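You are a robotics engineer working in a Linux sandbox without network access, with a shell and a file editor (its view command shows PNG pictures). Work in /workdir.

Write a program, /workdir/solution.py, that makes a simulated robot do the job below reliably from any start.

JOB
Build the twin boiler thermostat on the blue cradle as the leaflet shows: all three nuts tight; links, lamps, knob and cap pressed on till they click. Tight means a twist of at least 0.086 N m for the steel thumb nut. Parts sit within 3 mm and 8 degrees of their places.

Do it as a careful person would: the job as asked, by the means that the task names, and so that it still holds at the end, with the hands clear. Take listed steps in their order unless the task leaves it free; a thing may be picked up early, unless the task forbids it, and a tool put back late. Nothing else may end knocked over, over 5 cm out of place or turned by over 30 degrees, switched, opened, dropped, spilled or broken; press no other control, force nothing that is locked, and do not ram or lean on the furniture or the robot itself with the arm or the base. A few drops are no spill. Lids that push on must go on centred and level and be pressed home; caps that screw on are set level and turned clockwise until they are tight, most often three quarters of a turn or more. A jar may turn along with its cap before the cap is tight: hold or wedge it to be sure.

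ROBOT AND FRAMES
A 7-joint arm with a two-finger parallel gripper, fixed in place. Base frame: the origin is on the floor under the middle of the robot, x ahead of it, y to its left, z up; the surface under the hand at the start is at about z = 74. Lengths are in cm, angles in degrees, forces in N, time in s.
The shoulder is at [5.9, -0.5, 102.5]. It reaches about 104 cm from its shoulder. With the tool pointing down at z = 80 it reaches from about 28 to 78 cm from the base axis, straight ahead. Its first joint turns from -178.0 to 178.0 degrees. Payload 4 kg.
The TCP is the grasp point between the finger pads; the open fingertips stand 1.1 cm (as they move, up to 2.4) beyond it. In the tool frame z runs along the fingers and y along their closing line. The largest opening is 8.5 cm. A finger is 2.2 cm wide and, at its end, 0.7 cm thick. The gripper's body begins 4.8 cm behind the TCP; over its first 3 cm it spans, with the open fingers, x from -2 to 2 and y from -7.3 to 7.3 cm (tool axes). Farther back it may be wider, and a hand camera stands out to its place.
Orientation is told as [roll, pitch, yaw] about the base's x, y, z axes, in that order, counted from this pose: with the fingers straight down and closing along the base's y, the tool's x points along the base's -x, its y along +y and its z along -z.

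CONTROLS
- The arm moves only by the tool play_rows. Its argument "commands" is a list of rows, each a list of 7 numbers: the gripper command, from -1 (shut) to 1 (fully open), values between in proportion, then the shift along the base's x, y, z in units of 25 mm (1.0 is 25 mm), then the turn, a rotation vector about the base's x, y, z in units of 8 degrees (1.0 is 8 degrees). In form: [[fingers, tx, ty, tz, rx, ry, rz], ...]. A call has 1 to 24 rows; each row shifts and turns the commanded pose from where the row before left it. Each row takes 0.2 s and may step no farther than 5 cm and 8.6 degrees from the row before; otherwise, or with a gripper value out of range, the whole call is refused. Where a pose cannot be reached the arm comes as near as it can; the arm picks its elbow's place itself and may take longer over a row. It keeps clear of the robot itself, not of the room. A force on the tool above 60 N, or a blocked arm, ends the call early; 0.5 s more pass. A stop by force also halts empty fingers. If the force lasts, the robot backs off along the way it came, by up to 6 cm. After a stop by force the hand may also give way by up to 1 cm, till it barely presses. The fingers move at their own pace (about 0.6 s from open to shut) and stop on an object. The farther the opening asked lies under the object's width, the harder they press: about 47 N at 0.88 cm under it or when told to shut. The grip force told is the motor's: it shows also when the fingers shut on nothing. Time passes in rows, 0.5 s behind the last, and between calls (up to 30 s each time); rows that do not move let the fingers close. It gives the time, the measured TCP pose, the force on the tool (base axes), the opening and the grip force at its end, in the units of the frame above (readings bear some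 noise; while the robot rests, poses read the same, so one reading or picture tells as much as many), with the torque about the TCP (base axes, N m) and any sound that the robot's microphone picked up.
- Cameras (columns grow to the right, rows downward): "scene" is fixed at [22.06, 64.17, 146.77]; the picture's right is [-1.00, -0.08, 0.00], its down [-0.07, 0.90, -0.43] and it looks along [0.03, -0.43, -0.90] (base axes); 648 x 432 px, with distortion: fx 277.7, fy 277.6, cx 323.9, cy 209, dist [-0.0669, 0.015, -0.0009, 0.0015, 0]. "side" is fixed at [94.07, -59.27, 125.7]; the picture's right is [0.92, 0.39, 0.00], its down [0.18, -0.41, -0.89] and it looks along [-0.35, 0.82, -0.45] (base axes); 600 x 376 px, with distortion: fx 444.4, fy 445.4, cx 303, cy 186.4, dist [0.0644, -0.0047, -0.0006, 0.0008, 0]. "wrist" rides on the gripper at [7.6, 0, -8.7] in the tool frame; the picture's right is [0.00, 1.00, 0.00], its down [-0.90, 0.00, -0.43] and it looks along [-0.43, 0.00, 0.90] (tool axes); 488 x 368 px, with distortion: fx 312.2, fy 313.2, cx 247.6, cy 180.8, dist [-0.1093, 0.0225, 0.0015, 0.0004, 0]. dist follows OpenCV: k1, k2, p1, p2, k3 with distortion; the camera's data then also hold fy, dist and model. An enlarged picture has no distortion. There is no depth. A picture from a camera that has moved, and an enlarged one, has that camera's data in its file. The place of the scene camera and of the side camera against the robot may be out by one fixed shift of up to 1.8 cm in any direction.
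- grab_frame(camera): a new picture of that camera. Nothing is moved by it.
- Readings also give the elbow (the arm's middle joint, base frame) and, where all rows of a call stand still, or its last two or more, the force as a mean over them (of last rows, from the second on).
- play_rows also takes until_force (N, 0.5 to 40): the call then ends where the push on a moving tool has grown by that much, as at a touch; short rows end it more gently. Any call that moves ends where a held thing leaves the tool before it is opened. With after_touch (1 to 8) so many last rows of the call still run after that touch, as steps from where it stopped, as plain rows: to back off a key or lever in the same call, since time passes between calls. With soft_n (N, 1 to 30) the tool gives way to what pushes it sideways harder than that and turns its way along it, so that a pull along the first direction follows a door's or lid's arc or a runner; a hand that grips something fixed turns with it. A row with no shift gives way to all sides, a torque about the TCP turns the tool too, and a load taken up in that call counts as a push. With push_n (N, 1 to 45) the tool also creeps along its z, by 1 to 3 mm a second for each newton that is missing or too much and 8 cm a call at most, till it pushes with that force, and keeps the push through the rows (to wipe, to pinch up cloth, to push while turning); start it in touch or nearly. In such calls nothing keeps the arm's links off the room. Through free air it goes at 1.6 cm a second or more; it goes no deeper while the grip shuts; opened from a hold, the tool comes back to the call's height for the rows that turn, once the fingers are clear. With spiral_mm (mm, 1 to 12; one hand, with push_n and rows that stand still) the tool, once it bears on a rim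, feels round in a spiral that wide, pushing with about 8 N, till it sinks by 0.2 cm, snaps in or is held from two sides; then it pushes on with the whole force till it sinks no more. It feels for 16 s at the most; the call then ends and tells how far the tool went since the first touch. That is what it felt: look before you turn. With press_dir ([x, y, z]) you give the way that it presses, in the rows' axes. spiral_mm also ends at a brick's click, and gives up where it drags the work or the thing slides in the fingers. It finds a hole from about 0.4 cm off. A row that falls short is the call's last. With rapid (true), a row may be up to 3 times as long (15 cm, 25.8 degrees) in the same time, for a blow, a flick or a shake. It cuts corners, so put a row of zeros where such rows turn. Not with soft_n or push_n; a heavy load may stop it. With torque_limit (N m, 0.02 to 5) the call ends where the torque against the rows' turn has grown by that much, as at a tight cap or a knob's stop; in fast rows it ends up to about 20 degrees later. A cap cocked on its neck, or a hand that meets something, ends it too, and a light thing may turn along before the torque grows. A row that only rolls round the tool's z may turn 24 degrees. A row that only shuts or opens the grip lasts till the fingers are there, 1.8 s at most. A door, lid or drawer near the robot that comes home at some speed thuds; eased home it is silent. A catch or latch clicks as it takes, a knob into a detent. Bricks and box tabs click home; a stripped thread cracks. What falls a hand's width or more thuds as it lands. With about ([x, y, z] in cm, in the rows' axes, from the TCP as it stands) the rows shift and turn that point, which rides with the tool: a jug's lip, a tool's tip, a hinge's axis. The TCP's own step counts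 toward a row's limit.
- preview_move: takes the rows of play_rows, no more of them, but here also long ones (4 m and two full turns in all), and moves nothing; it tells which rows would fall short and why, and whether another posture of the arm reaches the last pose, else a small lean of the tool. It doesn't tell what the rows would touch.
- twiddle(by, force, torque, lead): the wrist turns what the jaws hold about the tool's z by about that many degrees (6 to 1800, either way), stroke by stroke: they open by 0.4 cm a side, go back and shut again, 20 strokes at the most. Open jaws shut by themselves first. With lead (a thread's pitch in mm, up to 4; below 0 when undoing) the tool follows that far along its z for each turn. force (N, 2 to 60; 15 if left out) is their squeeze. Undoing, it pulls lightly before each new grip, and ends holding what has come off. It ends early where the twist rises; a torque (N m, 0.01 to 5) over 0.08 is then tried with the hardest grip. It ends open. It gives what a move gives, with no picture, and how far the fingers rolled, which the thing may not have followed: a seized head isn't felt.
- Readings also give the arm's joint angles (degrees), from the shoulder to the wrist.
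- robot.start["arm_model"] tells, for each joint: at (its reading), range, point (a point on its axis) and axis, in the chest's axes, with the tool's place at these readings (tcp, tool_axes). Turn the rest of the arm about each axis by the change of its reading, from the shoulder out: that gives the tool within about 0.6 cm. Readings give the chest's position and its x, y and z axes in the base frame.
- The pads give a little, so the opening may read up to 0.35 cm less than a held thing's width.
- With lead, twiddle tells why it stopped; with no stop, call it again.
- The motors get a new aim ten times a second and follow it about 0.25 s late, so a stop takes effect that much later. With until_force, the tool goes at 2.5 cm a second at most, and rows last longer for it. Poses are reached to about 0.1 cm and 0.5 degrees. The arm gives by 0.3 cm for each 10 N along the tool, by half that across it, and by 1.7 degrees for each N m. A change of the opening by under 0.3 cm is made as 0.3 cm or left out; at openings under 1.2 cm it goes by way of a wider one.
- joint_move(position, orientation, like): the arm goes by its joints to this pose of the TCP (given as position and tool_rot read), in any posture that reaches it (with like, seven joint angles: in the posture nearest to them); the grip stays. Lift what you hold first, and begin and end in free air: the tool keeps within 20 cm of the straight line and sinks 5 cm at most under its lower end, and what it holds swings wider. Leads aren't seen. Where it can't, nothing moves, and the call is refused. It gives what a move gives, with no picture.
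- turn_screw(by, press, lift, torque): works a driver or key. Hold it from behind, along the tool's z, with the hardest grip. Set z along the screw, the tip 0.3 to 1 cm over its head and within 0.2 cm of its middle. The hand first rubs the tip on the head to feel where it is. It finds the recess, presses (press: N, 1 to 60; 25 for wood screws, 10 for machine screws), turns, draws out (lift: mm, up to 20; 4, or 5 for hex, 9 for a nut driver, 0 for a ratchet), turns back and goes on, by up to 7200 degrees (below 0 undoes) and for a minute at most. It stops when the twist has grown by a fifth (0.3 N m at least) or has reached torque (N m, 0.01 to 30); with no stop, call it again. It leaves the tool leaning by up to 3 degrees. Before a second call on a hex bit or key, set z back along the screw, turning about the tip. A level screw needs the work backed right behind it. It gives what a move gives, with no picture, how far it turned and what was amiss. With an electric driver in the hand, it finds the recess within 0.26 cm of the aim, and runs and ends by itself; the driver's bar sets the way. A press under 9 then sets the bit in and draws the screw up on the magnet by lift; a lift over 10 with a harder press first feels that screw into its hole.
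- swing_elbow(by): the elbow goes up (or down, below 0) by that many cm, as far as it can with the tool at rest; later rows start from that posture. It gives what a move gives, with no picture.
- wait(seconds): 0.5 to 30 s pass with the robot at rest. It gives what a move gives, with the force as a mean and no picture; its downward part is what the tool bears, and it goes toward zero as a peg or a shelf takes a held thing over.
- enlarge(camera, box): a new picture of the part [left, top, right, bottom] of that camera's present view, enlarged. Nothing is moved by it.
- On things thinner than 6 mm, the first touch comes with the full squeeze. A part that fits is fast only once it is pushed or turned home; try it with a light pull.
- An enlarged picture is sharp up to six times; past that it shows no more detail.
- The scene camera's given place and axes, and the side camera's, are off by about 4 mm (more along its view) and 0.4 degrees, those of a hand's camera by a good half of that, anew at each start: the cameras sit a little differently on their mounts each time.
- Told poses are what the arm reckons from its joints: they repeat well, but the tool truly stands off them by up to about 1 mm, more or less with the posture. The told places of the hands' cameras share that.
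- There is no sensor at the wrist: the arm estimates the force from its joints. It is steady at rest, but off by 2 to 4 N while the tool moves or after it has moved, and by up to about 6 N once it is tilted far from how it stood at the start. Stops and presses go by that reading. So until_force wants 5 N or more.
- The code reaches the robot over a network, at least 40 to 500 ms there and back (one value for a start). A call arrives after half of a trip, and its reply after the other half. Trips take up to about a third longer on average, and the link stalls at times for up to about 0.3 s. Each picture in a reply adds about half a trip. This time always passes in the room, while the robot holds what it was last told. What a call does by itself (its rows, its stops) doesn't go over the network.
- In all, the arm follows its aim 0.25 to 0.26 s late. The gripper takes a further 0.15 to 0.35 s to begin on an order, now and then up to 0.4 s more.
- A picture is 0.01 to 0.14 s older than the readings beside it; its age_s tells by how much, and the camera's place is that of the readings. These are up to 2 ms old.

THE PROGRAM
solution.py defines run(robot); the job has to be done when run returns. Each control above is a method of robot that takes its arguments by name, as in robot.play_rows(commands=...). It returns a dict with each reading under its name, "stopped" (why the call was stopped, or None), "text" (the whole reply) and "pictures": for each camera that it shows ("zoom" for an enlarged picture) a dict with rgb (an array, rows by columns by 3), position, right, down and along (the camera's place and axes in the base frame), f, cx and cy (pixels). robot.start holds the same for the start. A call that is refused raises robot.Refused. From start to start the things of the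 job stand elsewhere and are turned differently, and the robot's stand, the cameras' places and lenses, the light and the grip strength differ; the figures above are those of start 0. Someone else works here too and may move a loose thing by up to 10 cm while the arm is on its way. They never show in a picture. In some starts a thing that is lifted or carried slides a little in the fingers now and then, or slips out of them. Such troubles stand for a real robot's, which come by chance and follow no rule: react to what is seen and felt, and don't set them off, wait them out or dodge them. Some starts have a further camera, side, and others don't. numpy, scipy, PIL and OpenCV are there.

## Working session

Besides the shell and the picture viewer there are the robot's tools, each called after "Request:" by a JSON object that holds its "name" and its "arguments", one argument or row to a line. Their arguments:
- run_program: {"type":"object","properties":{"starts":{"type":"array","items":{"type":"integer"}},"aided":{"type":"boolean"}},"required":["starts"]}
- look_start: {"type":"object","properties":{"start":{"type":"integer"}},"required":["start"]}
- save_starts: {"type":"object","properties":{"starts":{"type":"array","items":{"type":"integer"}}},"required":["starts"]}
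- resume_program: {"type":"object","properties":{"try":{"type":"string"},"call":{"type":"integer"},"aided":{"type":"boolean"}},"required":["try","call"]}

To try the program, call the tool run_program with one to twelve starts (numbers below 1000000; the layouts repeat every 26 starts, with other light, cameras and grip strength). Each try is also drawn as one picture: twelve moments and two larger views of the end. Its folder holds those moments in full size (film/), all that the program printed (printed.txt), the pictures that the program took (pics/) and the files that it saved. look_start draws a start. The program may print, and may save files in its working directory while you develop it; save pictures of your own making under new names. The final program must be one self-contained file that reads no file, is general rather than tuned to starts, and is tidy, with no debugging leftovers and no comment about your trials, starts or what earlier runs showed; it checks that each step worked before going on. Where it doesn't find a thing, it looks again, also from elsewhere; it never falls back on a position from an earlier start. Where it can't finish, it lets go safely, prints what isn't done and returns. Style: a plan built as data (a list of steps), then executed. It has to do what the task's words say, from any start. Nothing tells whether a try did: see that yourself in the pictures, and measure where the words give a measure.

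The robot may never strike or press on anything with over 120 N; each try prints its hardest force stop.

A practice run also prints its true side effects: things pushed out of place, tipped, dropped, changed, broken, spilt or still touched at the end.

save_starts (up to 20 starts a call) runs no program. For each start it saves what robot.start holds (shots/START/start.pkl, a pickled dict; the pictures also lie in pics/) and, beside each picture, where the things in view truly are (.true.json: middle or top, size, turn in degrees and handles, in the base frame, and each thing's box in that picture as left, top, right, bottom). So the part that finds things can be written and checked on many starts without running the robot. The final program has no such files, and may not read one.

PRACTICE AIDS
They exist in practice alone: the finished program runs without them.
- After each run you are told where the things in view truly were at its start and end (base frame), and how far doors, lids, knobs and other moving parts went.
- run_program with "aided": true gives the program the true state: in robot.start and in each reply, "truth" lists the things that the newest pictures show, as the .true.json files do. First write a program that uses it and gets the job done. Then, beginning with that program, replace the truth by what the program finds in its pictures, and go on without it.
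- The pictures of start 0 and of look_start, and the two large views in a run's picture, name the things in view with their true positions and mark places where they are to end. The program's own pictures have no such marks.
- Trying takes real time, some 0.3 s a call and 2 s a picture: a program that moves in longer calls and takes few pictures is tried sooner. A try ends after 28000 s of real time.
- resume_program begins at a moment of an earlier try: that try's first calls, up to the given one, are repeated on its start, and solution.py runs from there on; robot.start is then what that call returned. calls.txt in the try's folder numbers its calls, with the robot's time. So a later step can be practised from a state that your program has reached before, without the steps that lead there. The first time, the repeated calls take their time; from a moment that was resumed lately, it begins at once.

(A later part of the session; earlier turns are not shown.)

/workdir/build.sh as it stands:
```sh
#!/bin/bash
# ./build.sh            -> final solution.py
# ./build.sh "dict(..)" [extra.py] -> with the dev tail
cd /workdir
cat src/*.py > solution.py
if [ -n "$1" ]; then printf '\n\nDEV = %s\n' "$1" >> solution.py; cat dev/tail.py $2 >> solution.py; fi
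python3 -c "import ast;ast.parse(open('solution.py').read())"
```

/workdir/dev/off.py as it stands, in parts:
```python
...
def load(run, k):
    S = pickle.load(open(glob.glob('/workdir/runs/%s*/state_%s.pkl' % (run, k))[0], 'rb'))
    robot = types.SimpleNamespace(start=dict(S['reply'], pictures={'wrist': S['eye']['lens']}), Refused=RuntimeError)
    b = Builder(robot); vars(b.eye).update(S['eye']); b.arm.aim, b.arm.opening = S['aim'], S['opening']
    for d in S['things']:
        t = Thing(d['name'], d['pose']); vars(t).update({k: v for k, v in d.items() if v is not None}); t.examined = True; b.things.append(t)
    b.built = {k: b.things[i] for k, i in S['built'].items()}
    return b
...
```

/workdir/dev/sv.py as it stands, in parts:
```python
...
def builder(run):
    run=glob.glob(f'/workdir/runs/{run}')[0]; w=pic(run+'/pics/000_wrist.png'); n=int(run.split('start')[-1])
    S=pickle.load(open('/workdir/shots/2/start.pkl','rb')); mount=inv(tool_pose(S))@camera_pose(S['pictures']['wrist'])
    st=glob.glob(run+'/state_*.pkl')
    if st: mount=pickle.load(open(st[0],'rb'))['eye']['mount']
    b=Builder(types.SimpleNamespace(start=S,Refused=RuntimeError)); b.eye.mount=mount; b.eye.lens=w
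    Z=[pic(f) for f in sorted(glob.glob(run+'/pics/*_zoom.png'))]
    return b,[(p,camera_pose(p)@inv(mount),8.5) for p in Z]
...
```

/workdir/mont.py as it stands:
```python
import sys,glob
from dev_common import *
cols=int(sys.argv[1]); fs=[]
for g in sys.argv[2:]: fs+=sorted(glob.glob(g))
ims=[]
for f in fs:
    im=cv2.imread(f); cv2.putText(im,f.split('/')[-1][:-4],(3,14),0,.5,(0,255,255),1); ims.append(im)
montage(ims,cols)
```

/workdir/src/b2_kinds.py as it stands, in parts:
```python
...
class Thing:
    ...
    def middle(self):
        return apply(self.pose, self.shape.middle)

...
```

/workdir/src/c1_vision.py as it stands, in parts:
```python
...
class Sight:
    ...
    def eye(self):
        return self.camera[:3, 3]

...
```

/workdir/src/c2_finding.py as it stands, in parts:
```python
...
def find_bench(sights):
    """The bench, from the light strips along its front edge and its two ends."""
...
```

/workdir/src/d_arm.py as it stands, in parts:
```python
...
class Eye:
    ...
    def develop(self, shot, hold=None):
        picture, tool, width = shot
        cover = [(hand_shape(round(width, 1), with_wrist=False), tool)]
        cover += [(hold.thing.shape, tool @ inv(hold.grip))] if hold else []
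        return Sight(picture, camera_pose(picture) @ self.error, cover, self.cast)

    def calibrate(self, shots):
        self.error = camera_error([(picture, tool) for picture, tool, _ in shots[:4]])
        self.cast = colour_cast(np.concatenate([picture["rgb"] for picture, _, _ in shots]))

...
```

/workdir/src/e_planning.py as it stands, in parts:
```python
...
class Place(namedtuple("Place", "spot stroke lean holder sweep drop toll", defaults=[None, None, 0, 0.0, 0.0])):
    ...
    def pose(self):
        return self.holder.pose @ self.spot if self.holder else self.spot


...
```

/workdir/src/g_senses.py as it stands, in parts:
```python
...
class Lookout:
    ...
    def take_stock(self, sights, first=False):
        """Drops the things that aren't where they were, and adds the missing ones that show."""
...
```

```bash
cd /workdir && ls dev && cat runs/051_start57/pics/004_zoom.json | head -c 700 && ls runs/051_start57/pics | grep png | tr '\n' ' ' | cut -c1-1500
```

```text
ba.py
bias.py
c54.pkl
c54.py
c54b.py
case.py
catch.py
col_t.py
cover.py
det.py
dims.py
draw.py
ed.py
exam.py
eyes.pkl
faces.py
flip_t.py
lay
lib.py
lows.py
nutturn.py
off.py
old_builder.py
parts.py
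push_stats.py
raw.py
ref.pkl
ref.py
ref0.pkl
sim.py
solution_040.py
solution_051.py
spirals.py
stats.py
stock_t.py
sv.py
t1.py
t2.py
t3.py
tail.py
tmp.py
tmp2.py
unex.py
where.py
x1.py
x2.py
x3.py
x4.py
x5.py
x6.py
x7.py
x_drag.py
x_lose.py
xlib.py
zs.py
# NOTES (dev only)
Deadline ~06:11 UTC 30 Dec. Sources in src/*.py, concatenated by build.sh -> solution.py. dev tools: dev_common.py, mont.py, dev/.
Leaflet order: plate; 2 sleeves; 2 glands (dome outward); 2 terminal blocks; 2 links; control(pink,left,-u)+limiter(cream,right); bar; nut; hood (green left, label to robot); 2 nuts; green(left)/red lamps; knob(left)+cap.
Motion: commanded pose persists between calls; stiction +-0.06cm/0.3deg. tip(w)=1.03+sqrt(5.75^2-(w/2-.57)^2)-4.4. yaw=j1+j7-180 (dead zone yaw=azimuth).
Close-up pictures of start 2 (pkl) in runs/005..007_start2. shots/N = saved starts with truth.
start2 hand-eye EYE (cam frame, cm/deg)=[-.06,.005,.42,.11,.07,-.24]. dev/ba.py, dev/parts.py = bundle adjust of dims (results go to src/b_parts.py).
enlarge reply has NO arm readings. run_program output costs ~1.4k tokens per start: ALWAYS try one start before a batch.
{"position": [60.5, 7.63, 117.93], "right": [0.1411, -0.99, 0.0023], "down": [-0.9742, -0.1384, 0.1786], "along": [-0.1764, -0.0273, -0.984], "f": 281.4, "cx": 248.2, "cy": 183.8, "age_s": 0.111}000_scene.png 000_side.png 000_wrist.png 004_zoom.png 005_zoom.png 006_zoom.png 009_zoom.png 010_zoom.png 011_zoom.png 013_zoom.png 014_zoom.png 015_zoom.png 018_zoom.png 019_zoom.png 020_zoom.png 022_zoom.png 023_zoom.png 024_zoom.png 027_zoom.png 028_zoom.png 029_zoom.png 031_zoom.png 032_zoom.png 033_zoom.png 037_zoom.png 048_zoom.png 049_zoom.png 050_zoom.png 053_zoom.png 054_zoom.png 055_zoom.png 057_zoom.png 058_zoom.png 059_zoom.png 062_zoom.png 063_zoom.png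 064_zoom.png 066_zoom.png 067_zoom.png 068_zoom.png 071_zoom.png 072_zoom.png 073_zoom.png 075_zoom.png 076_zoom.png 077_zoom.png 080_zoom.png 081_zoom.png 082_zoom.png 085_zoom.png 088_zoom.png 090_zoom.png 091_zoom.png 092_zoom.png 095_zoom.png 096_zoom.png 097_zoom.png 099_zoom.png 100_zoom.png 101_zoom.png 103_zoom.png 104_zoom.png 105_zoom.png 108_zoom.png 109_zoom.png 110_zoom.png 112_zoom.png 113_zoom.png 114_zoom.png 116_zoom.png 117_zoom.png 118_zoom.png 122_zoom.png 124_zoom.png 125_zoom.png 126_zoom.png 129_zoom.png 130_zoom.png 131_zoom.png 133_zoom.png 134_zoom.png 135_zoom.png 137_zoom.png 138_zoom.png 139_zoom.png 142_zoom.png 143_zoom.png 144_zoom.png 146_zoom.png 147_zoom.png 148_zoom.png 150_zoom.png 151_zoom.png 152_zoom.png 155_zoom.png 156_zoom.png 157_zoom.png 159_zoom.png 161_zoom.png 162_zoom.png 164_zoom.png 165_zoom.png 166_zoom.png 168_zoom.png 169_zoom.png 170_zoom.png 172_zoom.png 173_zoom.png 174_zoom.png 177_zoom.png 178_zoom.png 179_zoom.png 181_zoom.png 182_zoom.png 183_zoom.png 185
```

```bash
cd /workdir && grep -n "class Eye" -A95 src/*.py | cut -d- -f3- | cut -c1-130; grep -n "decks" src/*.py
```

```text
src/d_arm.py:194:class Eye:
    """The camera on the hand."""

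    def __init__(self, arm):
        self.arm, self.lens = arm, arm.robot.start["pictures"]["wrist"]
        self.mount = inv(arm.tool) @ camera_pose(self.lens)
        self.error, self.cast = np.eye(4), np.zeros(2)

    def shoot(self, box=(0, 0, 1, 1)):
        """A picture of a part of the view, given in shares of its width and height."""
        box = np.round(np.tile(self.lens["rgb"].shape[1::-1], 2) * box).astype(int)
        picture = self.arm.robot.enlarge(camera="wrist", box=box.tolist())["pictures"]["zoom"]
        return picture, self.arm.tool, self.arm.width

    def develop(self, shot, hold=None):
        picture, tool, width = shot
        cover = [(hand_shape(round(width, 1), with_wrist=False), tool)]
        cover += [(hold.thing.shape, tool @ inv(hold.grip))] if hold else []
        return Sight(picture, camera_pose(picture) @ self.error, cover, self.cast)

    def calibrate(self, shots):
        self.error = camera_error([(picture, tool) for picture, tool, _ in shots[:4]])
        self.cast = colour_cast(np.concatenate([picture["rgb"] for picture, _, _ in shots]))

    def look_at(self, shape, T, hold=None, margin=1.0):
        """An enlarged picture of a shape."""
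        seen = apply(inv(self.arm.tool @ self.mount @ self.error) @ T, shape.points)
        flat = seen[:, :2] / seen[:, 2:].clip(2)
        flat = flat / (1 + 0.1 * (flat ** 2).sum(1, keepdims=True).clip(0, 1))
        size = np.array(self.lens["rgb"].shape[1::-1])
        shares = ((self.lens["f"] * flat + [self.lens["cx"], self.lens["cy"]]) / size).clip(0, 1)
        border = margin * self.lens["f"] / seen[:, 2].mean() / size
        half = np.clip((np.ptp(shares, axis=0) / 2 + border).max(), 0.12, 0.5)
        centre = ((shares.min(0) + shares.max(0)) / 2).clip(half, 1 - half)
        return self.develop(self.shoot(np.r_[centre - half, centre + half]), hold)

    def viewpoint(self, bearing, radius, height, lean):
        """The tool pose that has the camera there, leaning outward from straight down."""
        R = turn(Z, bearing + 180) @ turn(Y, angle(self.mount[:3, 2], Z) + lean) @ DOWN
        camera = apply(turn(Z, bearing), [radius, 0, 0]) + [*SHOULDER[:2], height]
        return moved(R, camera - apply(R, self.mount[:3, 3]))
src/b2_kinds.py:21:Kind = namedtuple("Kind", "count fold pinches decks dial turned_over", defaults=[(), (), False, None])
src/b2_kinds.py:23:    "bench": Kind(1, 1, decks=[0.0]), "cradle": Kind(1, 2, decks=[0.8, 6.2]), "tray": Kind(1, 2, decks=[0.4]),
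src/b2_kinds.py:24:    "rack": Kind(1, 1, decks=[6.18]), "leaflet": Kind(1, 1),
src/b2_kinds.py:60:    def decks(self):
src/b2_kinds.py:62:        return [self.pose[2, 3] + z for z in self.kind.decks if self.built_in or self.shape.radius > 8]
src/b2_kinds.py:149:    levels = [TABLE] + [z for t in things[1:] for z in t.decks
src/c2_finding.py:70:            if thing.built_in and thing.decks and solid is thing.shape.solids[0]:
src/c2_finding.py:75:            sight.unexplained[mask & (sight.likeness(solid.colour) > 0.3) if thing.decks else mask] = 0
src/c2_finding.py:118:    decks = [(z, t) for t in (things if kind.pinches else things[:1]) for z in t.decks]
src/c2_finding.py:138:        for level, deck in decks:
```

```bash
cd /workdir && cat dev/sv.py; sed -n 1,66p src/b2_kinds.py; sed -n 135,160p src/b2_kinds.py
```

```text
"""Offline: the first survey of a run, from its pics folder."""
from dev.lib import *
import types
def pic(f):
    d=json.load(open(f[:-4]+'.json')); d['rgb']=cv2.imread(f)[...,::-1].copy(); return d
MOUNT=None
def builder(run):
    run=glob.glob(f'/workdir/runs/{run}')[0]; w=pic(run+'/pics/000_wrist.png'); n=int(run.split('start')[-1])
    S=pickle.load(open('/workdir/shots/2/start.pkl','rb')); mount=inv(tool_pose(S))@camera_pose(S['pictures']['wrist'])
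    st=glob.glob(run+'/state_*.pkl')
    if st: mount=pickle.load(open(st[0],'rb'))['eye']['mount']
    b=Builder(types.SimpleNamespace(start=S,Refused=RuntimeError)); b.eye.mount=mount; b.eye.lens=w
    Z=[pic(f) for f in sorted(glob.glob(run+'/pics/*_zoom.png'))]
    return b,[(p,camera_pose(p)@inv(mount),8.5) for p in Z]
def first(run):
    b,shots=builder(run); shots=shots[:21]; b.eye.calibrate(shots[::3]); return b,[b.eye.develop(s) for s in shots]


# A pinch closes along an axis of the thing, at that width, on a face or a line. The face is the
# ranges of x, y and z that the pads may touch. Without an axis it closes from any side.
# A toll makes it a second choice.
Pinch = namedtuple("Pinch", "axis width face toll")


def pinch(axis, width, xs=0.0, ys=0.0, zs=0.0, toll=0.0):
    return Pinch(axis, width, np.array([r if np.ndim(r) else (-r, r) for r in (xs, ys, zs)], float), toll)


def thermostat_pinches(stem):
    return [pinch(Y, 4.25, xs=1.5, zs=(0.2, 2.6)), pinch(X, 3.4, ys=1.9, zs=(0.2, 2.1)), stem]


# The fold is how often a thing looks the same in a turn about its z; a round thing has 0.
# Decks are the heights on it at which other things may lie. A dial is round, but keeps its turn.
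# Turned over, a thing looks plainly different, or "nearly" or "wholly" alike but does not fit so,
# or is "the same".
Kind = namedtuple("Kind", "count fold pinches decks dial turned_over", defaults=[(), (), False, None])
KINDS = {
    "bench": Kind(1, 1, decks=[0.0]), "cradle": Kind(1, 2, decks=[0.8, 6.2]), "tray": Kind(1, 2, decks=[0.4]),
    "rack": Kind(1, 1, decks=[6.18]), "leaflet": Kind(1, 1),
    "hood": Kind(1, 1, [pinch(Y, 5.8, xs=10, zs=(0, 5.6)), pinch(Z, 5.6, 10, 2.9, (2.8, 2.8))], [5.6]),
    "plate": Kind(1, 2, [pinch(Y, 5.78, xs=10, zs=(0, 0.97)), pinch(Z, 0.97, 4.5, 2.88, (0.49, 0.49)),
                         pinch(None, 0.71, zs=(2.4, 4.3), toll=4)], [0.97]),
    "control": Kind(1, 2, thermostat_pinches(pinch(None, 0.6, zs=(3.5, 5.9))), [2.6]),
    "limiter": Kind(1, 2, thermostat_pinches(pinch(None, 1.0, zs=(2.6, 5.4))), [2.6]),
    "bar": Kind(1, 2, [pinch(Y, 2.0, xs=4.4, zs=(0, 0.79)), pinch(Z, 0.79, 4.4, 1.0, (0.4, 0.4))], [0.79],
                turned_over="the same"),
    "sleeve": Kind(2, 6, [pinch(Y, 1.72, xs=0.5, zs=(5.2, 6.05)), pinch(None, 1.18, zs=(0.2, 5.2))]),
    "knob": Kind(1, 0, [pinch(None, 2.38, zs=(0.25, 1.77)), pinch(None, 3.6, zs=(0, 0.25))], dial=True),
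    "link": Kind(2, 2, [pinch(Y, 2.6, xs=0.55, zs=(0, 1.47)), pinch(X, 1.11, ys=1.3, zs=(0, 1.47))], [1.53],
                 turned_over="nearly"),
    "terminal": Kind(2, 2, [pinch(Y, 3.61, xs=0.6, zs=(0.1, 1.7)), pinch(X, 1.42, ys=1.7, zs=(0.1, 1.7))], [1.8]),
    "gland": Kind(2, 1, [pinch(Y, 2.98, xs=0.15, zs=(0, 2.0)), pinch(X, 2.7, (0.7, 0.7), 0.4, (0.6, 1.4)),
                         pinch(Z, 2.0, (-0.1, 0.95), 0.55, (1.0, 1.0))], [2.0], turned_over="the same"),
    "green lamp": Kind(1, 0, [pinch(None, 1.49, zs=(0.1, 1.19))]),
    "red lamp": Kind(1, 0, [pinch(None, 1.49, zs=(0.1, 1.19))]),
    "cap": Kind(1, 0, [pinch(None, 1.77, zs=(0, 1.62))], turned_over="nearly"),
    "nut": Kind(3, 0, [pinch(None, 1.58, zs=(0.04, 0.94))], turned_over="wholly"),
}
RACK_HOLES = {"green lamp": [(-12, 6.18)], "red lamp": [(-8, 6.18)], "sleeve": [(-3.6, 0.98), (0.8, 0.98)],
              "control": [(5.8, 6.18), (11.6, 6.18)], "limiter": [(5.8, 6.18), (11.6, 6.18)]}


class Thing:
    def __init__(self, name, at):
        self.name, self.kind, self.shape, self.pose = name, KINDS[name], SHAPES[name], at
        self.built_in = self.examined = self.tumbled = False
        self.refusals = self.turnings = 0
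        self.shunned, self.put_down, self.dragged_from = [], [], []

    @property
    def middle(self):
        return apply(self.pose, self.shape.middle)

    @property
    def decks(self):
        """The heights at which something may lie on this thing; a small, loose one bears nothing."""
        return [self.pose[2, 3] + z for z in self.kind.decks if self.built_in or self.shape.radius > 8]


def bodies(things, without=()):
    """The shapes and poses of what stands on the bench (always the first of the things) and of its back board."""
    return apply(T, shape.points)[:, 2].min()


def levelled(name, T, things):
    """T laid exactly as the thing rests, if it nearly lies so on the bench or on another thing."""
    shape = SHAPES[name]
    middle = apply(T, shape.middle)
    ups = [apply(turn(Z, a), up) for up in [Z] + [rest.pose[2, :3] for rest in rests(name)]
           for a in np.arange(0, 360, 360 / (KINDS[name].fold or 360))]
    up = T[:3, :3] @ max(ups, key=lambda up: up @ T[2, :3])
    flat = spun(T, swing(up, Z), middle)
    for dock in (t.pose @ shift(x, 0, z) for t in things if t.name == "rack" for x, z in RACK_HOLES.get(name, ())):
        if distance(dock, T) < 1 and T[2, 2] > 0.997:
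            return moved(flat, (dock[2, 3] - flat[2, 3]) * Z)
    levels = [TABLE] + [z for t in things[1:] for z in t.decks
                        if (np.abs(apply(inv(t.pose), middle)) < t.shape.high)[:2].all()]
    drops = [z - level for level in levels for z in (lowest(shape, flat), flat[2, 3])[:1 + (flat[2, 2] > 0.999)]]
    drop = min(drops, key=abs)
    return moved(flat, -drop * Z) if abs(drop) < 0.5 and angle(up, Z) < 2 + 3 / shape.radius else None
```

```bash
cd /workdir && python3 mont.py 3 runs/051_start57/pics/{048,049,050,057,062,080}_zoom.png
```

```text
(no output)
```

View /workdir/v.png

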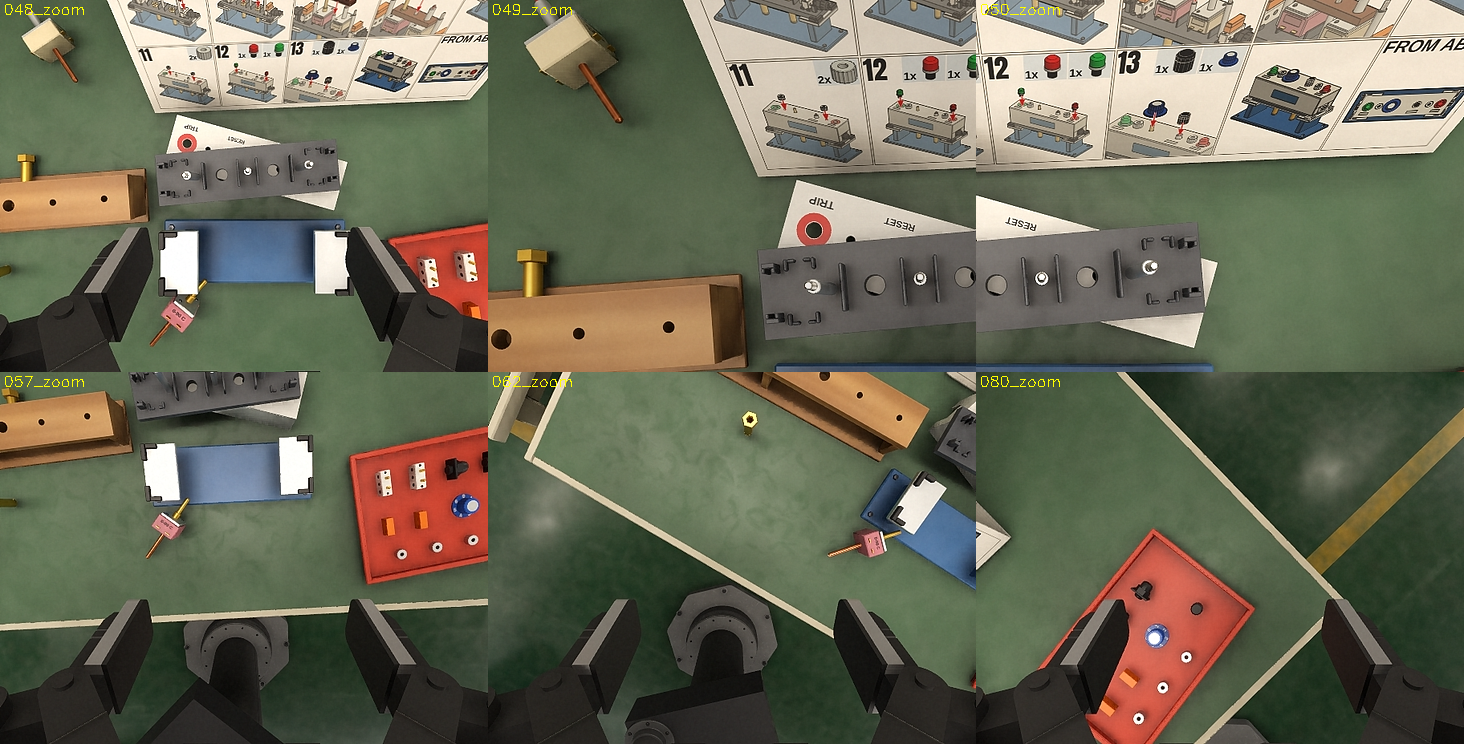

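```bash
cd /workdir && cat dev/lib.py | head -20; cat > dev/c57.py <<'E'
from dev.sv import *
import time, os
b,shots=builder('051_start57'); b.eye.calibrate(shots[:21:3])
if not os.path.exists('/workdir/dev/c57.pkl'):
    sights=[b.eye.develop(s) for s in shots[:21]]
    b.things=[find_bench(sights[::3])]; b.take_stock(sights,True)
    pickle.dump([(t.name,t.pose) for t in b.things],open('/workdir/dev/c57.pkl','wb'))
def reset():
    b.things=[Thing(n,T) for n,T in pickle.load(open('/workdir/dev/c57.pkl','rb')) if n!='plate']; b.mirages=[]
names=[os.path.basename(f)[:3] for f in sorted(glob.glob('/workdir/runs/051_start57/pics/*_zoom.png'))]
for label,sel in (('round',shots[names.index('048'):][:3]),('survey',shots[names.index('053'):][:21])):
    reset(); before=list(b.things); t0=time.time()
    b.take_stock([b.eye.develop(s) for s in sel])
    print(label,'dropped',[t.name for t in before if t not in b.things],'added',[(t.name,t.middle.round(1),t.pose[2,:3].round(2)) for t in b.things if t not in before],round(time.time()-t0))
E
./build.sh && python3 -m dev.c57
```

```text
import sys,glob,pickle,json,time,os
sys.path.insert(0,'/workdir')
from dev_common import load,montage,proj,rectify
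for _f in sorted(glob.glob('/workdir/src/*.py')): exec(compile(open(_f).read(),_f,'exec'))
np.set_printoptions(precision=2,suppress=True,linewidth=170)
def place(x,y,z,yaw): return shift(x,y,z)@turn(Z,yaw)
def overlay(s,things,gain=1.3,scale=1,others=True):
    im=(255*(s.rgb[...,::-1]/255.)**(1/gain)).astype(np.uint8).copy()
    if scale!=1: im=cv2.resize(im,None,fx=scale,fy=scale,interpolation=cv2.INTER_CUBIC)
    for k,(sh,T) in enumerate(things):
        if not s.shows(apply(T,sh.points)).any(): continue
        o=outline(sh,T,s,things[:k]+things[k+1:] if others else [],700)
        for u,v in np.round((o.pixels+.5)*scale-.5).astype(int): im[v,u:u+2]=(255,255,0)
    return im
def truth(n):
    th={}
    for f in glob.glob(f'/workdir/shots/{n%26}/pics/*.true.json'):
        for t in json.load(open(f))['things']: th[t['name'],tuple(t['centre'])]=t
    return list(th.values())
NAMES={'back plate':'plate','brass immersion sleeve':'sleeve','control thermostat':'control','safety limiter':'limiter','clamp bar':'bar','terminal block':'terminal','cable gland':'gland','housing hood':'hood','link plug':'link','steel thumb nut':'nut','setting knob':'knob'}
round dropped ['hood'] added [('hood', array([55.2, 49.6, 77.7]), array([0.02, 1.  , 0.  ]))] 4
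survey dropped ['hood'] added [('hood', array([56.8, 49.9, 76.9]), array([-0.,  1., -0.]))] 16
```

```bash
cd /workdir && sed -n 1,385p src/e_planning.py
```

```text
# ---------------------------------------------------------------------------------------------
# Choosing grips, places to regrip, and routes
# ---------------------------------------------------------------------------------------------
SPARE = 1.0          # how much wider than a thing the fingers open round it
REGRIP = 6.0         # the cost of putting a thing down to take it anew
Grips = namedtuple("Grips", "poses widths costs")


@functools.lru_cache(maxsize=None)
def swept_hand(width):
    """The room that the hand takes as it shuts on that width."""
    reach = shift(z=fingertip(width) - fingertip(width + SPARE))
    return Shape([s.placed(reach) for s in fingers(width + SPARE) + pads(width + SPARE)] + pads(width) + WRIST)


@functools.lru_cache(maxsize=None)
def feelers(shape):
    """A few points of the hand that stand for all of it in a quick test, the foremost first."""
    points = np.vstack([shape.points, shape.wire[shape.wire[:, 2] > -9]])
    points = points[np.argsort(-points[:, 2] - 0.7 * np.abs(points[:, 0]), kind="stable")]
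    return points[spaced(points * np.where(points[:, 2:] > -2, 1, 0.4), 0.6, 170)].astype(np.float32)


def blocked(hand, poses, obstacles, room):
    """For many tool poses, a quick test of whether the hand runs into something."""
    hit = np.zeros(len(poses), bool)
    for shape, T in obstacles:
        reach = shape.radius + 7 + 2 * (apply(T, shape.points)[:, 2].max() - TABLE)
        near = ~hit & (np.linalg.norm(poses[:, :3, 3] - apply(T, shape.middle), axis=1) < reach)
        if not near.any():
            continue
        points = apply((inv(T) @ poses[near]).astype(np.float32), feelers(hand))
        close = ((points > shape.low - room) & (points < shape.high + room)).all(-1)
        if close.any():
            close[close] = shape.distance(points[close]) < room
            hit[near] = close.any(1)
    return hit


def bites(face, tool, centre):
    """Places of the pad's tip (across, along) on a face, each with the cost of its hold."""
    axes = [np.linspace(a, b, int((b - a) / 0.12) + 1) for a, b in face]
    x, _, z = ((np.array(list(itertools.product(*axes))) - face.mean(1)) @ tool).T
    weight = ((centre - face.mean(1)) @ tool)[[0, 2]]
    for across in (0, -0.6, 0.6, -2, 2, -4, 4, -8, 8):
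        band = np.abs(x - across) < 1.1
        for along in z[band].min() + np.array([0.4, 0.6, 0.8, 1.0, 1.3, 1.7, 2.2, 2.8, 3.4]) if band.any() else ():
            out_x, out_z = np.abs(x - across) - 0.61, z - along + 0.49
            depth = 0.49 - np.hypot(out_x.clip(0), out_z.clip(0)) - np.maximum(out_x, out_z).clip(None, 0)
            if depth.max() > 0.3 and along < z[band].max() + 0.9:
                touch = np.c_[x, z][depth > 0]
                spread = 0.15 + norm(touch.std(0))
                yield across, along, (0.4 / depth.max() + 0.3 / spread + 0.25 * norm(touch.mean(0) - weight) / spread
                                      + abs(touch[:, 0].mean() - across))


@functools.lru_cache(maxsize=None)
def grips(name):
    """All ways to hold a thing, as tool poses in its frame; its twins give the rest."""
    found = []
    for axis, width, face, toll in KINDS[name].pinches:
        closing, poses, costs = Y if axis is None else axis, [], []
        for tilt in range(-180, 180, 15):
            along = apply(turn(closing, tilt), X if closing[2] else -Z)
            tool = np.c_[np.cross(closing, along), closing, along]
            for across, depth, cost in bites(face, tool, mass_centre(name)):
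                poses.append(pose(tool, face.mean(1) + tool @ [across, 0, depth - fingertip(width)]))
                costs.append(cost + toll)
        for spin in range(0, 360 // len(twins(name)), 15 if axis is None else 180):
            middle = shift(*face.mean(1))
            turned = middle @ turn(Z, spin) @ inv(middle) @ np.array(poses)
            free = ~blocked(hand_shape(width + 0.3), shift(z=TABLE) @ turned, [(SHAPES[name], shift(z=TABLE))], 0.03)
            found.append((turned[free], np.full(free.sum(), width), np.array(costs)[free]))
    return Grips(*map(np.concatenate, zip(*found)))


def efforts(name, held, at, obstacles, lean=None):
    """The cost, by twin and grip, of holding a thing at a pose; a seat allows the tool a given lean."""
    tools = (at @ twins(name))[:, None] @ held.poses
    tilt = np.degrees(np.arccos(np.clip(-tools[..., 2, 2], -1, 1)))
    cost = np.where(tilt < (lean or 76), (tilt / (lean / 2 if lean else 50)) ** 2, np.inf)
    for width in set(held.widths):
        hand, live = swept_hand(width), np.isfinite(cost) & (held.widths == width)
        poses = tools[live]
        extra = 2 * strain(poses)
        extra[(poses[:, 2, :3] @ hand.points.T).min(1, initial=9) + poses[:, 2, 3] < TABLE + 0.1] = np.inf
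        free = np.isfinite(extra)
        extra[free] += np.where(blocked(hand, poses[free], obstacles, 0.08), np.inf, 0)
        cost[live] += extra
    return cost


def room(shape, T, obstacles, far=1.0):
    """The least room round a shape at a pose."""
    far = min(far, lowest(shape, T) - TABLE)
    for obstacle in obstacles:
        far = gap((shape, T), obstacle, far) if far > 0 else far
    return far


def crowding(tool, width, obstacles, stroke):
    """The exact cost of what stands near the hand, as it comes along its axis and leaves upward."""
    least = 0.4
    for T in (tool, tool @ shift(z=-1.5), tool @ shift(z=-4), moved(tool, 1.5 * Z), moved(tool, stroke * Z)):
        least = room(swept_hand(width), T, obstacles, least)
        if least < 0.08 or not np.isfinite(strain(T)):
            return np.inf
    return 3 * (0.4 - least)


def holders(thing, things):
    """The things in whose holes a thing stands, or on whose pins."""
    return [t for t in things if t is not thing and (t.built_in or t.name == "rack") and abs(thing.pose[2, 2]) > 0.9
            and gap((thing.shape, thing.pose), (t.shape, t.pose)) < -0.15]


def depth_in(thing, things):
    """How far a thing must rise to be free of its holders."""
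    return max([0] + [t.pose[2, 3] + t.shape.high[2] - lowest(thing.shape, thing.pose) for t in holders(thing, things)])


def way_out(thing, things, tool=None, width=None):
    """The shifts that lift a thing to where nothing is over it, or None if it is shut in."""
    if holders(thing, things):
        return [(depth_in(thing, things) + 1.5) * thing.pose[:3, 2] * np.sign(thing.pose[2, 2])]
    movers = [(thing.shape, thing.pose)] + ([] if tool is None else [(hand_shape(width), tool)])
    pairs = [(shape, T, other, gap((shape, T), other)) for shape, T in movers
             for other in bodies(things, [thing]) if gap((shape, moved(T, 3 * Z)), other, 6) < 6]
    sidesteps = itertools.product((1, 2, 3.5), (0.5, 1.5, 2.5, 4), range(0, 360, 30))
    asides = [apply(turn(Z, bearing), [far, 0, lift]) for far, lift, bearing in [(0, 0.5, 0), *sidesteps]]
    for most, aside in itertools.product((0.5, 0.05), asides):
        way = [aside * [k, k, 1] for k in (1, 0.5)] + [lift * Z for lift in np.arange(aside[2], 0, -1)]
        way += [aside + rise * Z for rise in (3, 2, 1, 0.5, 4, 5, 6)]
        if all(gap((shape, moved(T, by)), other) > min(now - 0.1 + 0.15 * max(norm(by) - 1, 0), most)
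               for by in way for shape, T, other, now in pairs):
            return [aside[2] * Z, aside, aside + Z]
    return None


class Place(namedtuple("Place", "spot stroke lean holder sweep drop toll", defaults=[None, None, 0, 0.0, 0.0])):
    """Where to put a thing: on the bench or on a holder.

    The stroke is how far above its spot the thing starts to meet what is there, and it may fall
    by the drop. The tool may lean by so much, and must be free to turn the thing by the sweep.
    """

    @property
    def pose(self):
        return self.holder.pose @ self.spot if self.holder else self.spot


def stations(thing, things):
    """Free places on the bench and in the rack where a thing can be let go."""
    name, shape, others = thing.name, thing.shape, bodies(things, [thing])

    def toll(T):
        """What it costs to put the thing down as it was put down before."""
        return sum(2.0 * same_side_up(name, T, old) + 4.0 * (distance(T, old) < 3 and angle(T[:3, 2], old[:3, 2]) < 20)
                   for old in thing.put_down)

    grid = np.array([(x, y, TABLE + 0.15) for x in range(-20, 90, 2) for y in range(-30, 90, 2)], float)
    free = np.min([s.distance(apply(inv(T), grid)) for s, T in others] + [inland(grid, things) - 6], axis=0)
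    worth = (np.minimum(free, shape.radius + 6) - 0.12 * np.abs(np.linalg.norm((grid - SHOULDER)[:, :2], axis=1) - 56)
             - 0.03 * np.linalg.norm(grid - thing.middle, axis=1))
    grid = grid[np.argsort(-worth)]
    places = []
    for (x, y, _), rest in itertools.product(grid[spaced(grid, 5, 6 if shape.radius > 8 else 2)], rests(name)):
        period = 360 // len(twins(name)) if abs(rest.pose[2, 2]) > 0.99 else 360
        for yaw in range(0, period, 15 if shape.radius > 8 else 30):
            T = turn(Z, yaw) @ rest.pose
            T = moved(T, [x, y, TABLE] - apply(T, shape.middle) * [1, 1, 0])
            if (min(gap((shape, T), other, 1.5) for other in others) > 1.2
                    and inland(apply(T, shape.points[::4]), things).min() > 4):
                drop = min(0.02 * rest.steadiness, 0.5)
                places.append(Place(T, 0.0, drop=drop, toll=1 + 15 / rest.steadiness + toll(T)))
    for rack in (t for t in things if t.name == "rack"):
        for x, z in RACK_HOLES.get(name, ()):
            for yaw in range(0, 360 // len(twins(name)), 90):
                spot = shift(x, 0, z) @ turn(Z, yaw)
                if room(shape, rack.pose @ shift(z=0.5) @ spot, bodies(things, [thing, rack])) > 0.3:
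                    stroke = rack.shape.high[2] - lowest(shape, spot)
                    places.append(Place(spot, stroke, holder=rack, drop=0.3, toll=toll(rack.pose @ spot)))
    return places


def alike(A, B, degrees):
    """Whether two tool poses point and close nearly alike."""
    return angle(A[:3, 2], B[:3, 2]) < degrees and abs(A[:3, 1] @ B[:3, 1]) > np.cos(np.radians(degrees))


class Prospects:
    """Where a thing can go next on its way to a seat, and what each grip is worth for that."""

    def __init__(self, thing, things, seat, detours):
        self.thing, self.obstacles, self.grips = thing, bodies(things, [thing]), grips(thing.name)
        self.places = [seat] * bool(seat) + detours
        self.costs = np.array([self.efforts(place, place.drop, place is seat or place.holder) for place in self.places])
        self.costs = self.costs.reshape(-1, len(self.grips.costs))
        self.onward = tolls = np.array([place.toll for place in self.places])
        if seat and detours:
            taking = np.array([self.efforts(place, 0.0, True) for place in detours]) + self.grips.costs
            self.onward = np.r_[0, np.full(len(detours), np.inf)]
            for _ in range(4):
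                self.onward[1:] = REGRIP + tolls[1:] + (taking + self.worth()).min(1)

    def efforts(self, place, drop, crowded):
        obstacles = self.obstacles if crowded else []
        return efforts(self.thing.name, self.grips, shift(z=drop) @ place.pose, obstacles, place.lean).min(0)

    def worth(self):
        return (self.costs + self.onward[:, None]).min(0, initial=np.inf)

    def best_place(self, grip, width, hints=None, drop=0.0):
        """The cheapest place for the thing held like this, as (cost, place, the thing's pose there).

        The thing may be let go higher than its place allows by the drop.
        """
        name, held = self.thing.name, Grips(grip[None], np.array([width]), None)
        hints = self.onward if hints is None else hints + self.onward
        best, tries = (np.inf, None, None), 0
        for k in np.argsort(hints):
            place = self.places[k]
            if hints[k] >= best[0] or tries > 12:
                break
            above = shift(z=place.drop + drop)
            costs = efforts(name, held, above @ place.pose, [], place.lean and place.lean + 10)[:, 0] + self.onward[k]
            for twin in np.argsort(costs):
                if costs[twin] < best[0]:
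                    T, tries = place.pose @ twins(name)[twin], tries + 0.25
                    tools = [above @ T @ turn(Z, -a) @ grip for a in range(0, place.sweep + 1, 50)]
                    cost = costs[twin] + max(crowding(tool, width, self.obstacles, place.stroke + 1.5) + strain(tool)
                                             for tool in tools)
                    best = min(best, (cost, place, T), key=lambda option: option[0])
        return best

    def best_grip(self, stroke, shunned=()):
        """The cheapest way to take the thing, as (cost, grip, width)."""
        thing, held = self.thing, self.grips
        now = efforts(thing.name, held, thing.pose, self.obstacles) + held.costs
        hopes = now + self.worth()
        best, verdicts, checks = (np.inf, None, None), {}, 0
        for twin, g in zip(*np.unravel_index(np.argsort(hopes, axis=None)[:6000], hopes.shape)):
            if hopes[twin, g] >= best[0] - 0.2 or checks > (150 if np.isfinite(best[0]) else 1500):
                break
            grip, width = twins(thing.name)[twin] @ held.poses[g], held.widths[g]
            if verdicts.get(g) == np.inf or any(alike(thing.pose @ grip, T, 6 + 6 * len(shunned)) for T in shunned):
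                continue
            cost, checks = now[twin, g] + crowding(thing.pose @ grip, width, self.obstacles, stroke), checks + 1
            if cost < best[0] and g not in verdicts:
                fits = gap((hand_shape(width + 0.3), grip), (thing.shape, np.eye(4))) > 0.03
                verdicts[g] = self.best_place(grip, width, self.costs[:, g])[0] if fits else np.inf
            if cost < best[0]:
                best = min(best, (cost + verdicts[g], grip, width), key=lambda option: option[0])
        return best


@functools.lru_cache(maxsize=None)
def hand_slants(spin_step):
    """Many orientations of the tool, and what each costs."""
    angles = list(itertools.product(range(0, 71, 10), range(0, 360, 15), range(0, 360, spin_step)))
    return (np.array([turn(Z, bearing) @ turn(Y, tilt) @ DOWN @ turn(Z, spin) for tilt, bearing, spin in angles]),
            np.array([(tilt / 40) ** 2 + 0.3 * bool(spin % 180) for tilt, _, spin in angles]))


def feasible(hand, tools, pains, thing, obstacles):
    """Of tool poses at a thing, those that the arm reaches and that leave room; the easiest come first."""
    pains = pains + 2 * strain(tools) + strain(shift(z=2) @ tools)
    tools = tools[np.argsort(pains)[:np.isfinite(pains).sum()]]
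    tools = tools[(tools[:, 2, :3] @ hand.points.T).min(1, initial=9) + tools[:, 2, 3] > TABLE + 0.15]
    tools = tools[~blocked(hand, tools, obstacles, 0.15)]
    return tools[~blocked(hand, tools @ shift(z=-0.4), [(thing.shape, thing.pose)], 0.05)]


def holds_on_top(thing, opening, obstacles):
    """Poses in which both fingertips bear on a thing's top, over its foot."""
    hand, shape, T = hand_shape(opening), thing.shape, thing.pose
    corners, centre = apply(T, shape.points), apply(T, mass_centre(thing.name))
    foot = cv2.convexHull(corners[corners[:, 2] < corners[:, 2].min() + 0.45, :2].astype(np.float32))
    points = apply(T, shape.skin[0][shape.skin[1] @ T[2, :3] > 0.9])
    inside = np.array([cv2.pointPolygonTest(foot, (x, y), True) for x, y, _ in points])
    costs = 0.1 * np.linalg.norm(points - centre, axis=1) - 3 * inside.clip(None, 1 + opening / 4)
    order = [k for k in np.argsort(costs) if inside[k] > opening / 4 - 0.3]
    order = [order[i] for i in spaced(points[order], 0.2 + shape.radius / 8, 8)]
    tools, pains = [], []
    for R, pain in zip(*hand_slants(180 if opening else 45)):
        tips = apply(R, hand.points)
        tips = tips[tips[:, 2] < tips[:, 2].min() + 0.05]
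        for k in order:
            if not opening or shape.distance(apply(inv(T), tips - tips.mean(0) + points[k] - 0.3 * Z)).max() < -0.2:
                tools.append(moved(R, points[k] - tips.mean(0)))
                pains.append(costs[k] + pain + 8 * abs(R[2, 1]))
    return feasible(hand, np.reshape(tools, (-1, 4, 4)), np.array(pains), thing, obstacles)


def holds_behind(thing, direction, obstacles):
    """Poses in which the shut fingertips stand behind a thing, ready to push it in a level direction."""
    hand, (turns, costs), frame = hand_shape(0.0), hand_slants(45), np.c_[direction, np.cross(Z, direction), Z]
    body = apply(thing.pose, thing.shape.skin[0]) @ frame
    middle, floor, top = apply(thing.pose, mass_centre(thing.name)) @ frame[:, 1], body[:, 2].min(), body[:, 2].max()
    tips = apply(turns, hand.wire[hand.wire[:, 2] > fingertip(0) - 2][::2]) @ frame
    sole, tools, pains = tips[..., 2].min(1), [], []
    for rise in (0.25, min(0.62 * (top - floor), 1.5)):
        front = np.where(tips[..., 2] < sole[:, None] + top - floor - rise, tips[..., 0], -np.inf)
        lead = front > front.max(1, keepdims=True) - 0.25
        rear = body[(np.abs(body[:, 1] - middle) < 1.1) & (body[:, 2] > floor + rise), 0].min(initial=body[:, 0].max())
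        for aside in (0, -0.7, 0.7):
            across = middle + aside - (tips[..., 1] * lead).sum(1) / lead.sum(1)
            tools.append(turns.copy())
            tools[-1][:, :3, 3] = np.c_[rear - 0.15 - front.max(1), across, floor + rise - sole] @ frame.T
            pains.append(costs + 0.5 * rise + abs(aside))
    tools = feasible(hand, np.concatenate(tools), np.concatenate(pains), thing, obstacles)
    return tools[~blocked(hand, tools @ shift(z=-3), [(thing.shape, thing.pose), *obstacles], 0.1)]


def hardship(name, T, obstacles, tries=0):
    """The cost of taking a thing at a pose, by the quick test or by so many exact ones.

    Where it cannot be taken, the cost falls toward the middle of the arm's reach.
    """
    held = grips(name)
    costs = efforts(name, held, T, obstacles) + held.costs
    best = zip(*np.unravel_index(np.argsort(costs, axis=None)[:tries], costs.shape))
    exact = [costs[twin, g] + crowding(T @ twins(name)[twin] @ held.poses[g], held.widths[g], obstacles, 1.5)
             for twin, g in best if np.isfinite(costs[twin, g])]
    return min(*(exact or [costs.min()]), 30 + abs(norm(T[:3, 3] - SHOULDER) - 65) / 2)


def slides(thing, things, curls):
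    """The free ways for a thing to slide, straight or turning by so many degrees a cm, as motions a cm apart."""
    shape, T = thing.shape, moved(thing.pose, 0.1 * Z)
    floors = [(other, min(gap((shape, T), other), 0.5) - 0.15) for other in bodies(things, [thing])]
    for curl, bearing in itertools.product(curls, range(0, 360, 20 if any(curls) else 10)):
        way = [np.eye(4)]
        for far in range(1, 25 if any(curls) else 16):
            motion = moved(spun(np.eye(4), curl * far * Z, thing.middle), apply(turn(Z, bearing), far * X))
            if (inland(apply(motion, thing.middle), things) < min(5, inland(thing.middle, things))
                    or any(gap((shape, motion @ T), other) < least - 0.03 * far for other, least in floors)):
                break
            way = way + [motion]
            if far in (2, 3, 5, 8, 11, 15, 19, 24):
                yield way, curl


Drag = namedtuple("Drag", "tool opening way pressing")


def best_drag(thing, things, tried):
    """How to slide a thing to where it is easier to take, but not as was tried before."""
    name, obstacles, height = thing.name, bodies(things, [thing]), np.ptp(apply(thing.pose, thing.shape.points)[:, 2])
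    opening = 4.0 if thing.shape.radius > 8 and len(holds_on_top(thing, 4.0, obstacles)) else 0.0
    on_top = holds_on_top(thing, opening, obstacles)
    behind = functools.lru_cache(maxsize=None)(lambda *direction: holds_behind(thing, direction, obstacles))

    def cost(way, curl, tries=0):
        ends = [way[-1], way[int(0.75 * (len(way) - 1))]]
        been = sum(distance(T, ends[0] @ thing.pose) + norm(turn_between(T, ends[0] @ thing.pose)) / 3 < 2.5
                   for T in thing.dragged_from)
        return (max(hardship(name, M @ thing.pose, obstacles, tries) for M in ends)
                + len(way) * (0.15 + 0.05 * abs(curl)) + 3 * been)

    def drags(way, curl):
        kinds = [(on_top, opening, True)] + [(behind(*way[1][:3, 3]), 0.0, False)] * (not curl)
        for tools, width, pressing in kinds:
            hand, motions = hand_shape(width), way[::-2] + [shift(z=3) @ M for M in (way[0], way[-1])] * pressing
            for M in motions:
                tools = tools[np.isfinite(strain(M @ tools))]
                tools = tools[~blocked(hand, M @ tools, obstacles, 0.15)]
            for tool in tools[:12]:
                if (gap((hand, moved(tool, 0.3 * pressing * Z)), (thing.shape, thing.pose)) > 0.1
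                        and all(room(hand, M @ tool, obstacles) > 0.12 for M in motions)):
                    again = sum(old.pressing == pressing and distance(old.tool, tool) < 2.5
                                and 1 + (angle(old.way[1][:3, 3], way[1][:3, 3]) < 35) for old in tried)
                    doubt = height / 2 + 8 * abs(tool[2, 1]) if pressing else 1 + thing.shape.radius / 3
                    yield doubt + 2 * again, Drag(tool, width, way, pressing)
                    break

    options = [(cost(*slide), slide) for slide in slides(thing, things, (0, -1.5, 1.5, -3, 3) if opening else (0,))]
    best = (hardship(name, thing.pose, obstacles, 10) + 8, None)
    for hope, slide in sorted(options, key=lambda option: option[0])[:90]:
        for toll, drag in drags(*slide) if hope < best[0] else ():
            best = min(best, (cost(*slide, 10) + toll, drag), key=lambda option: option[0])
    return best[1]
```

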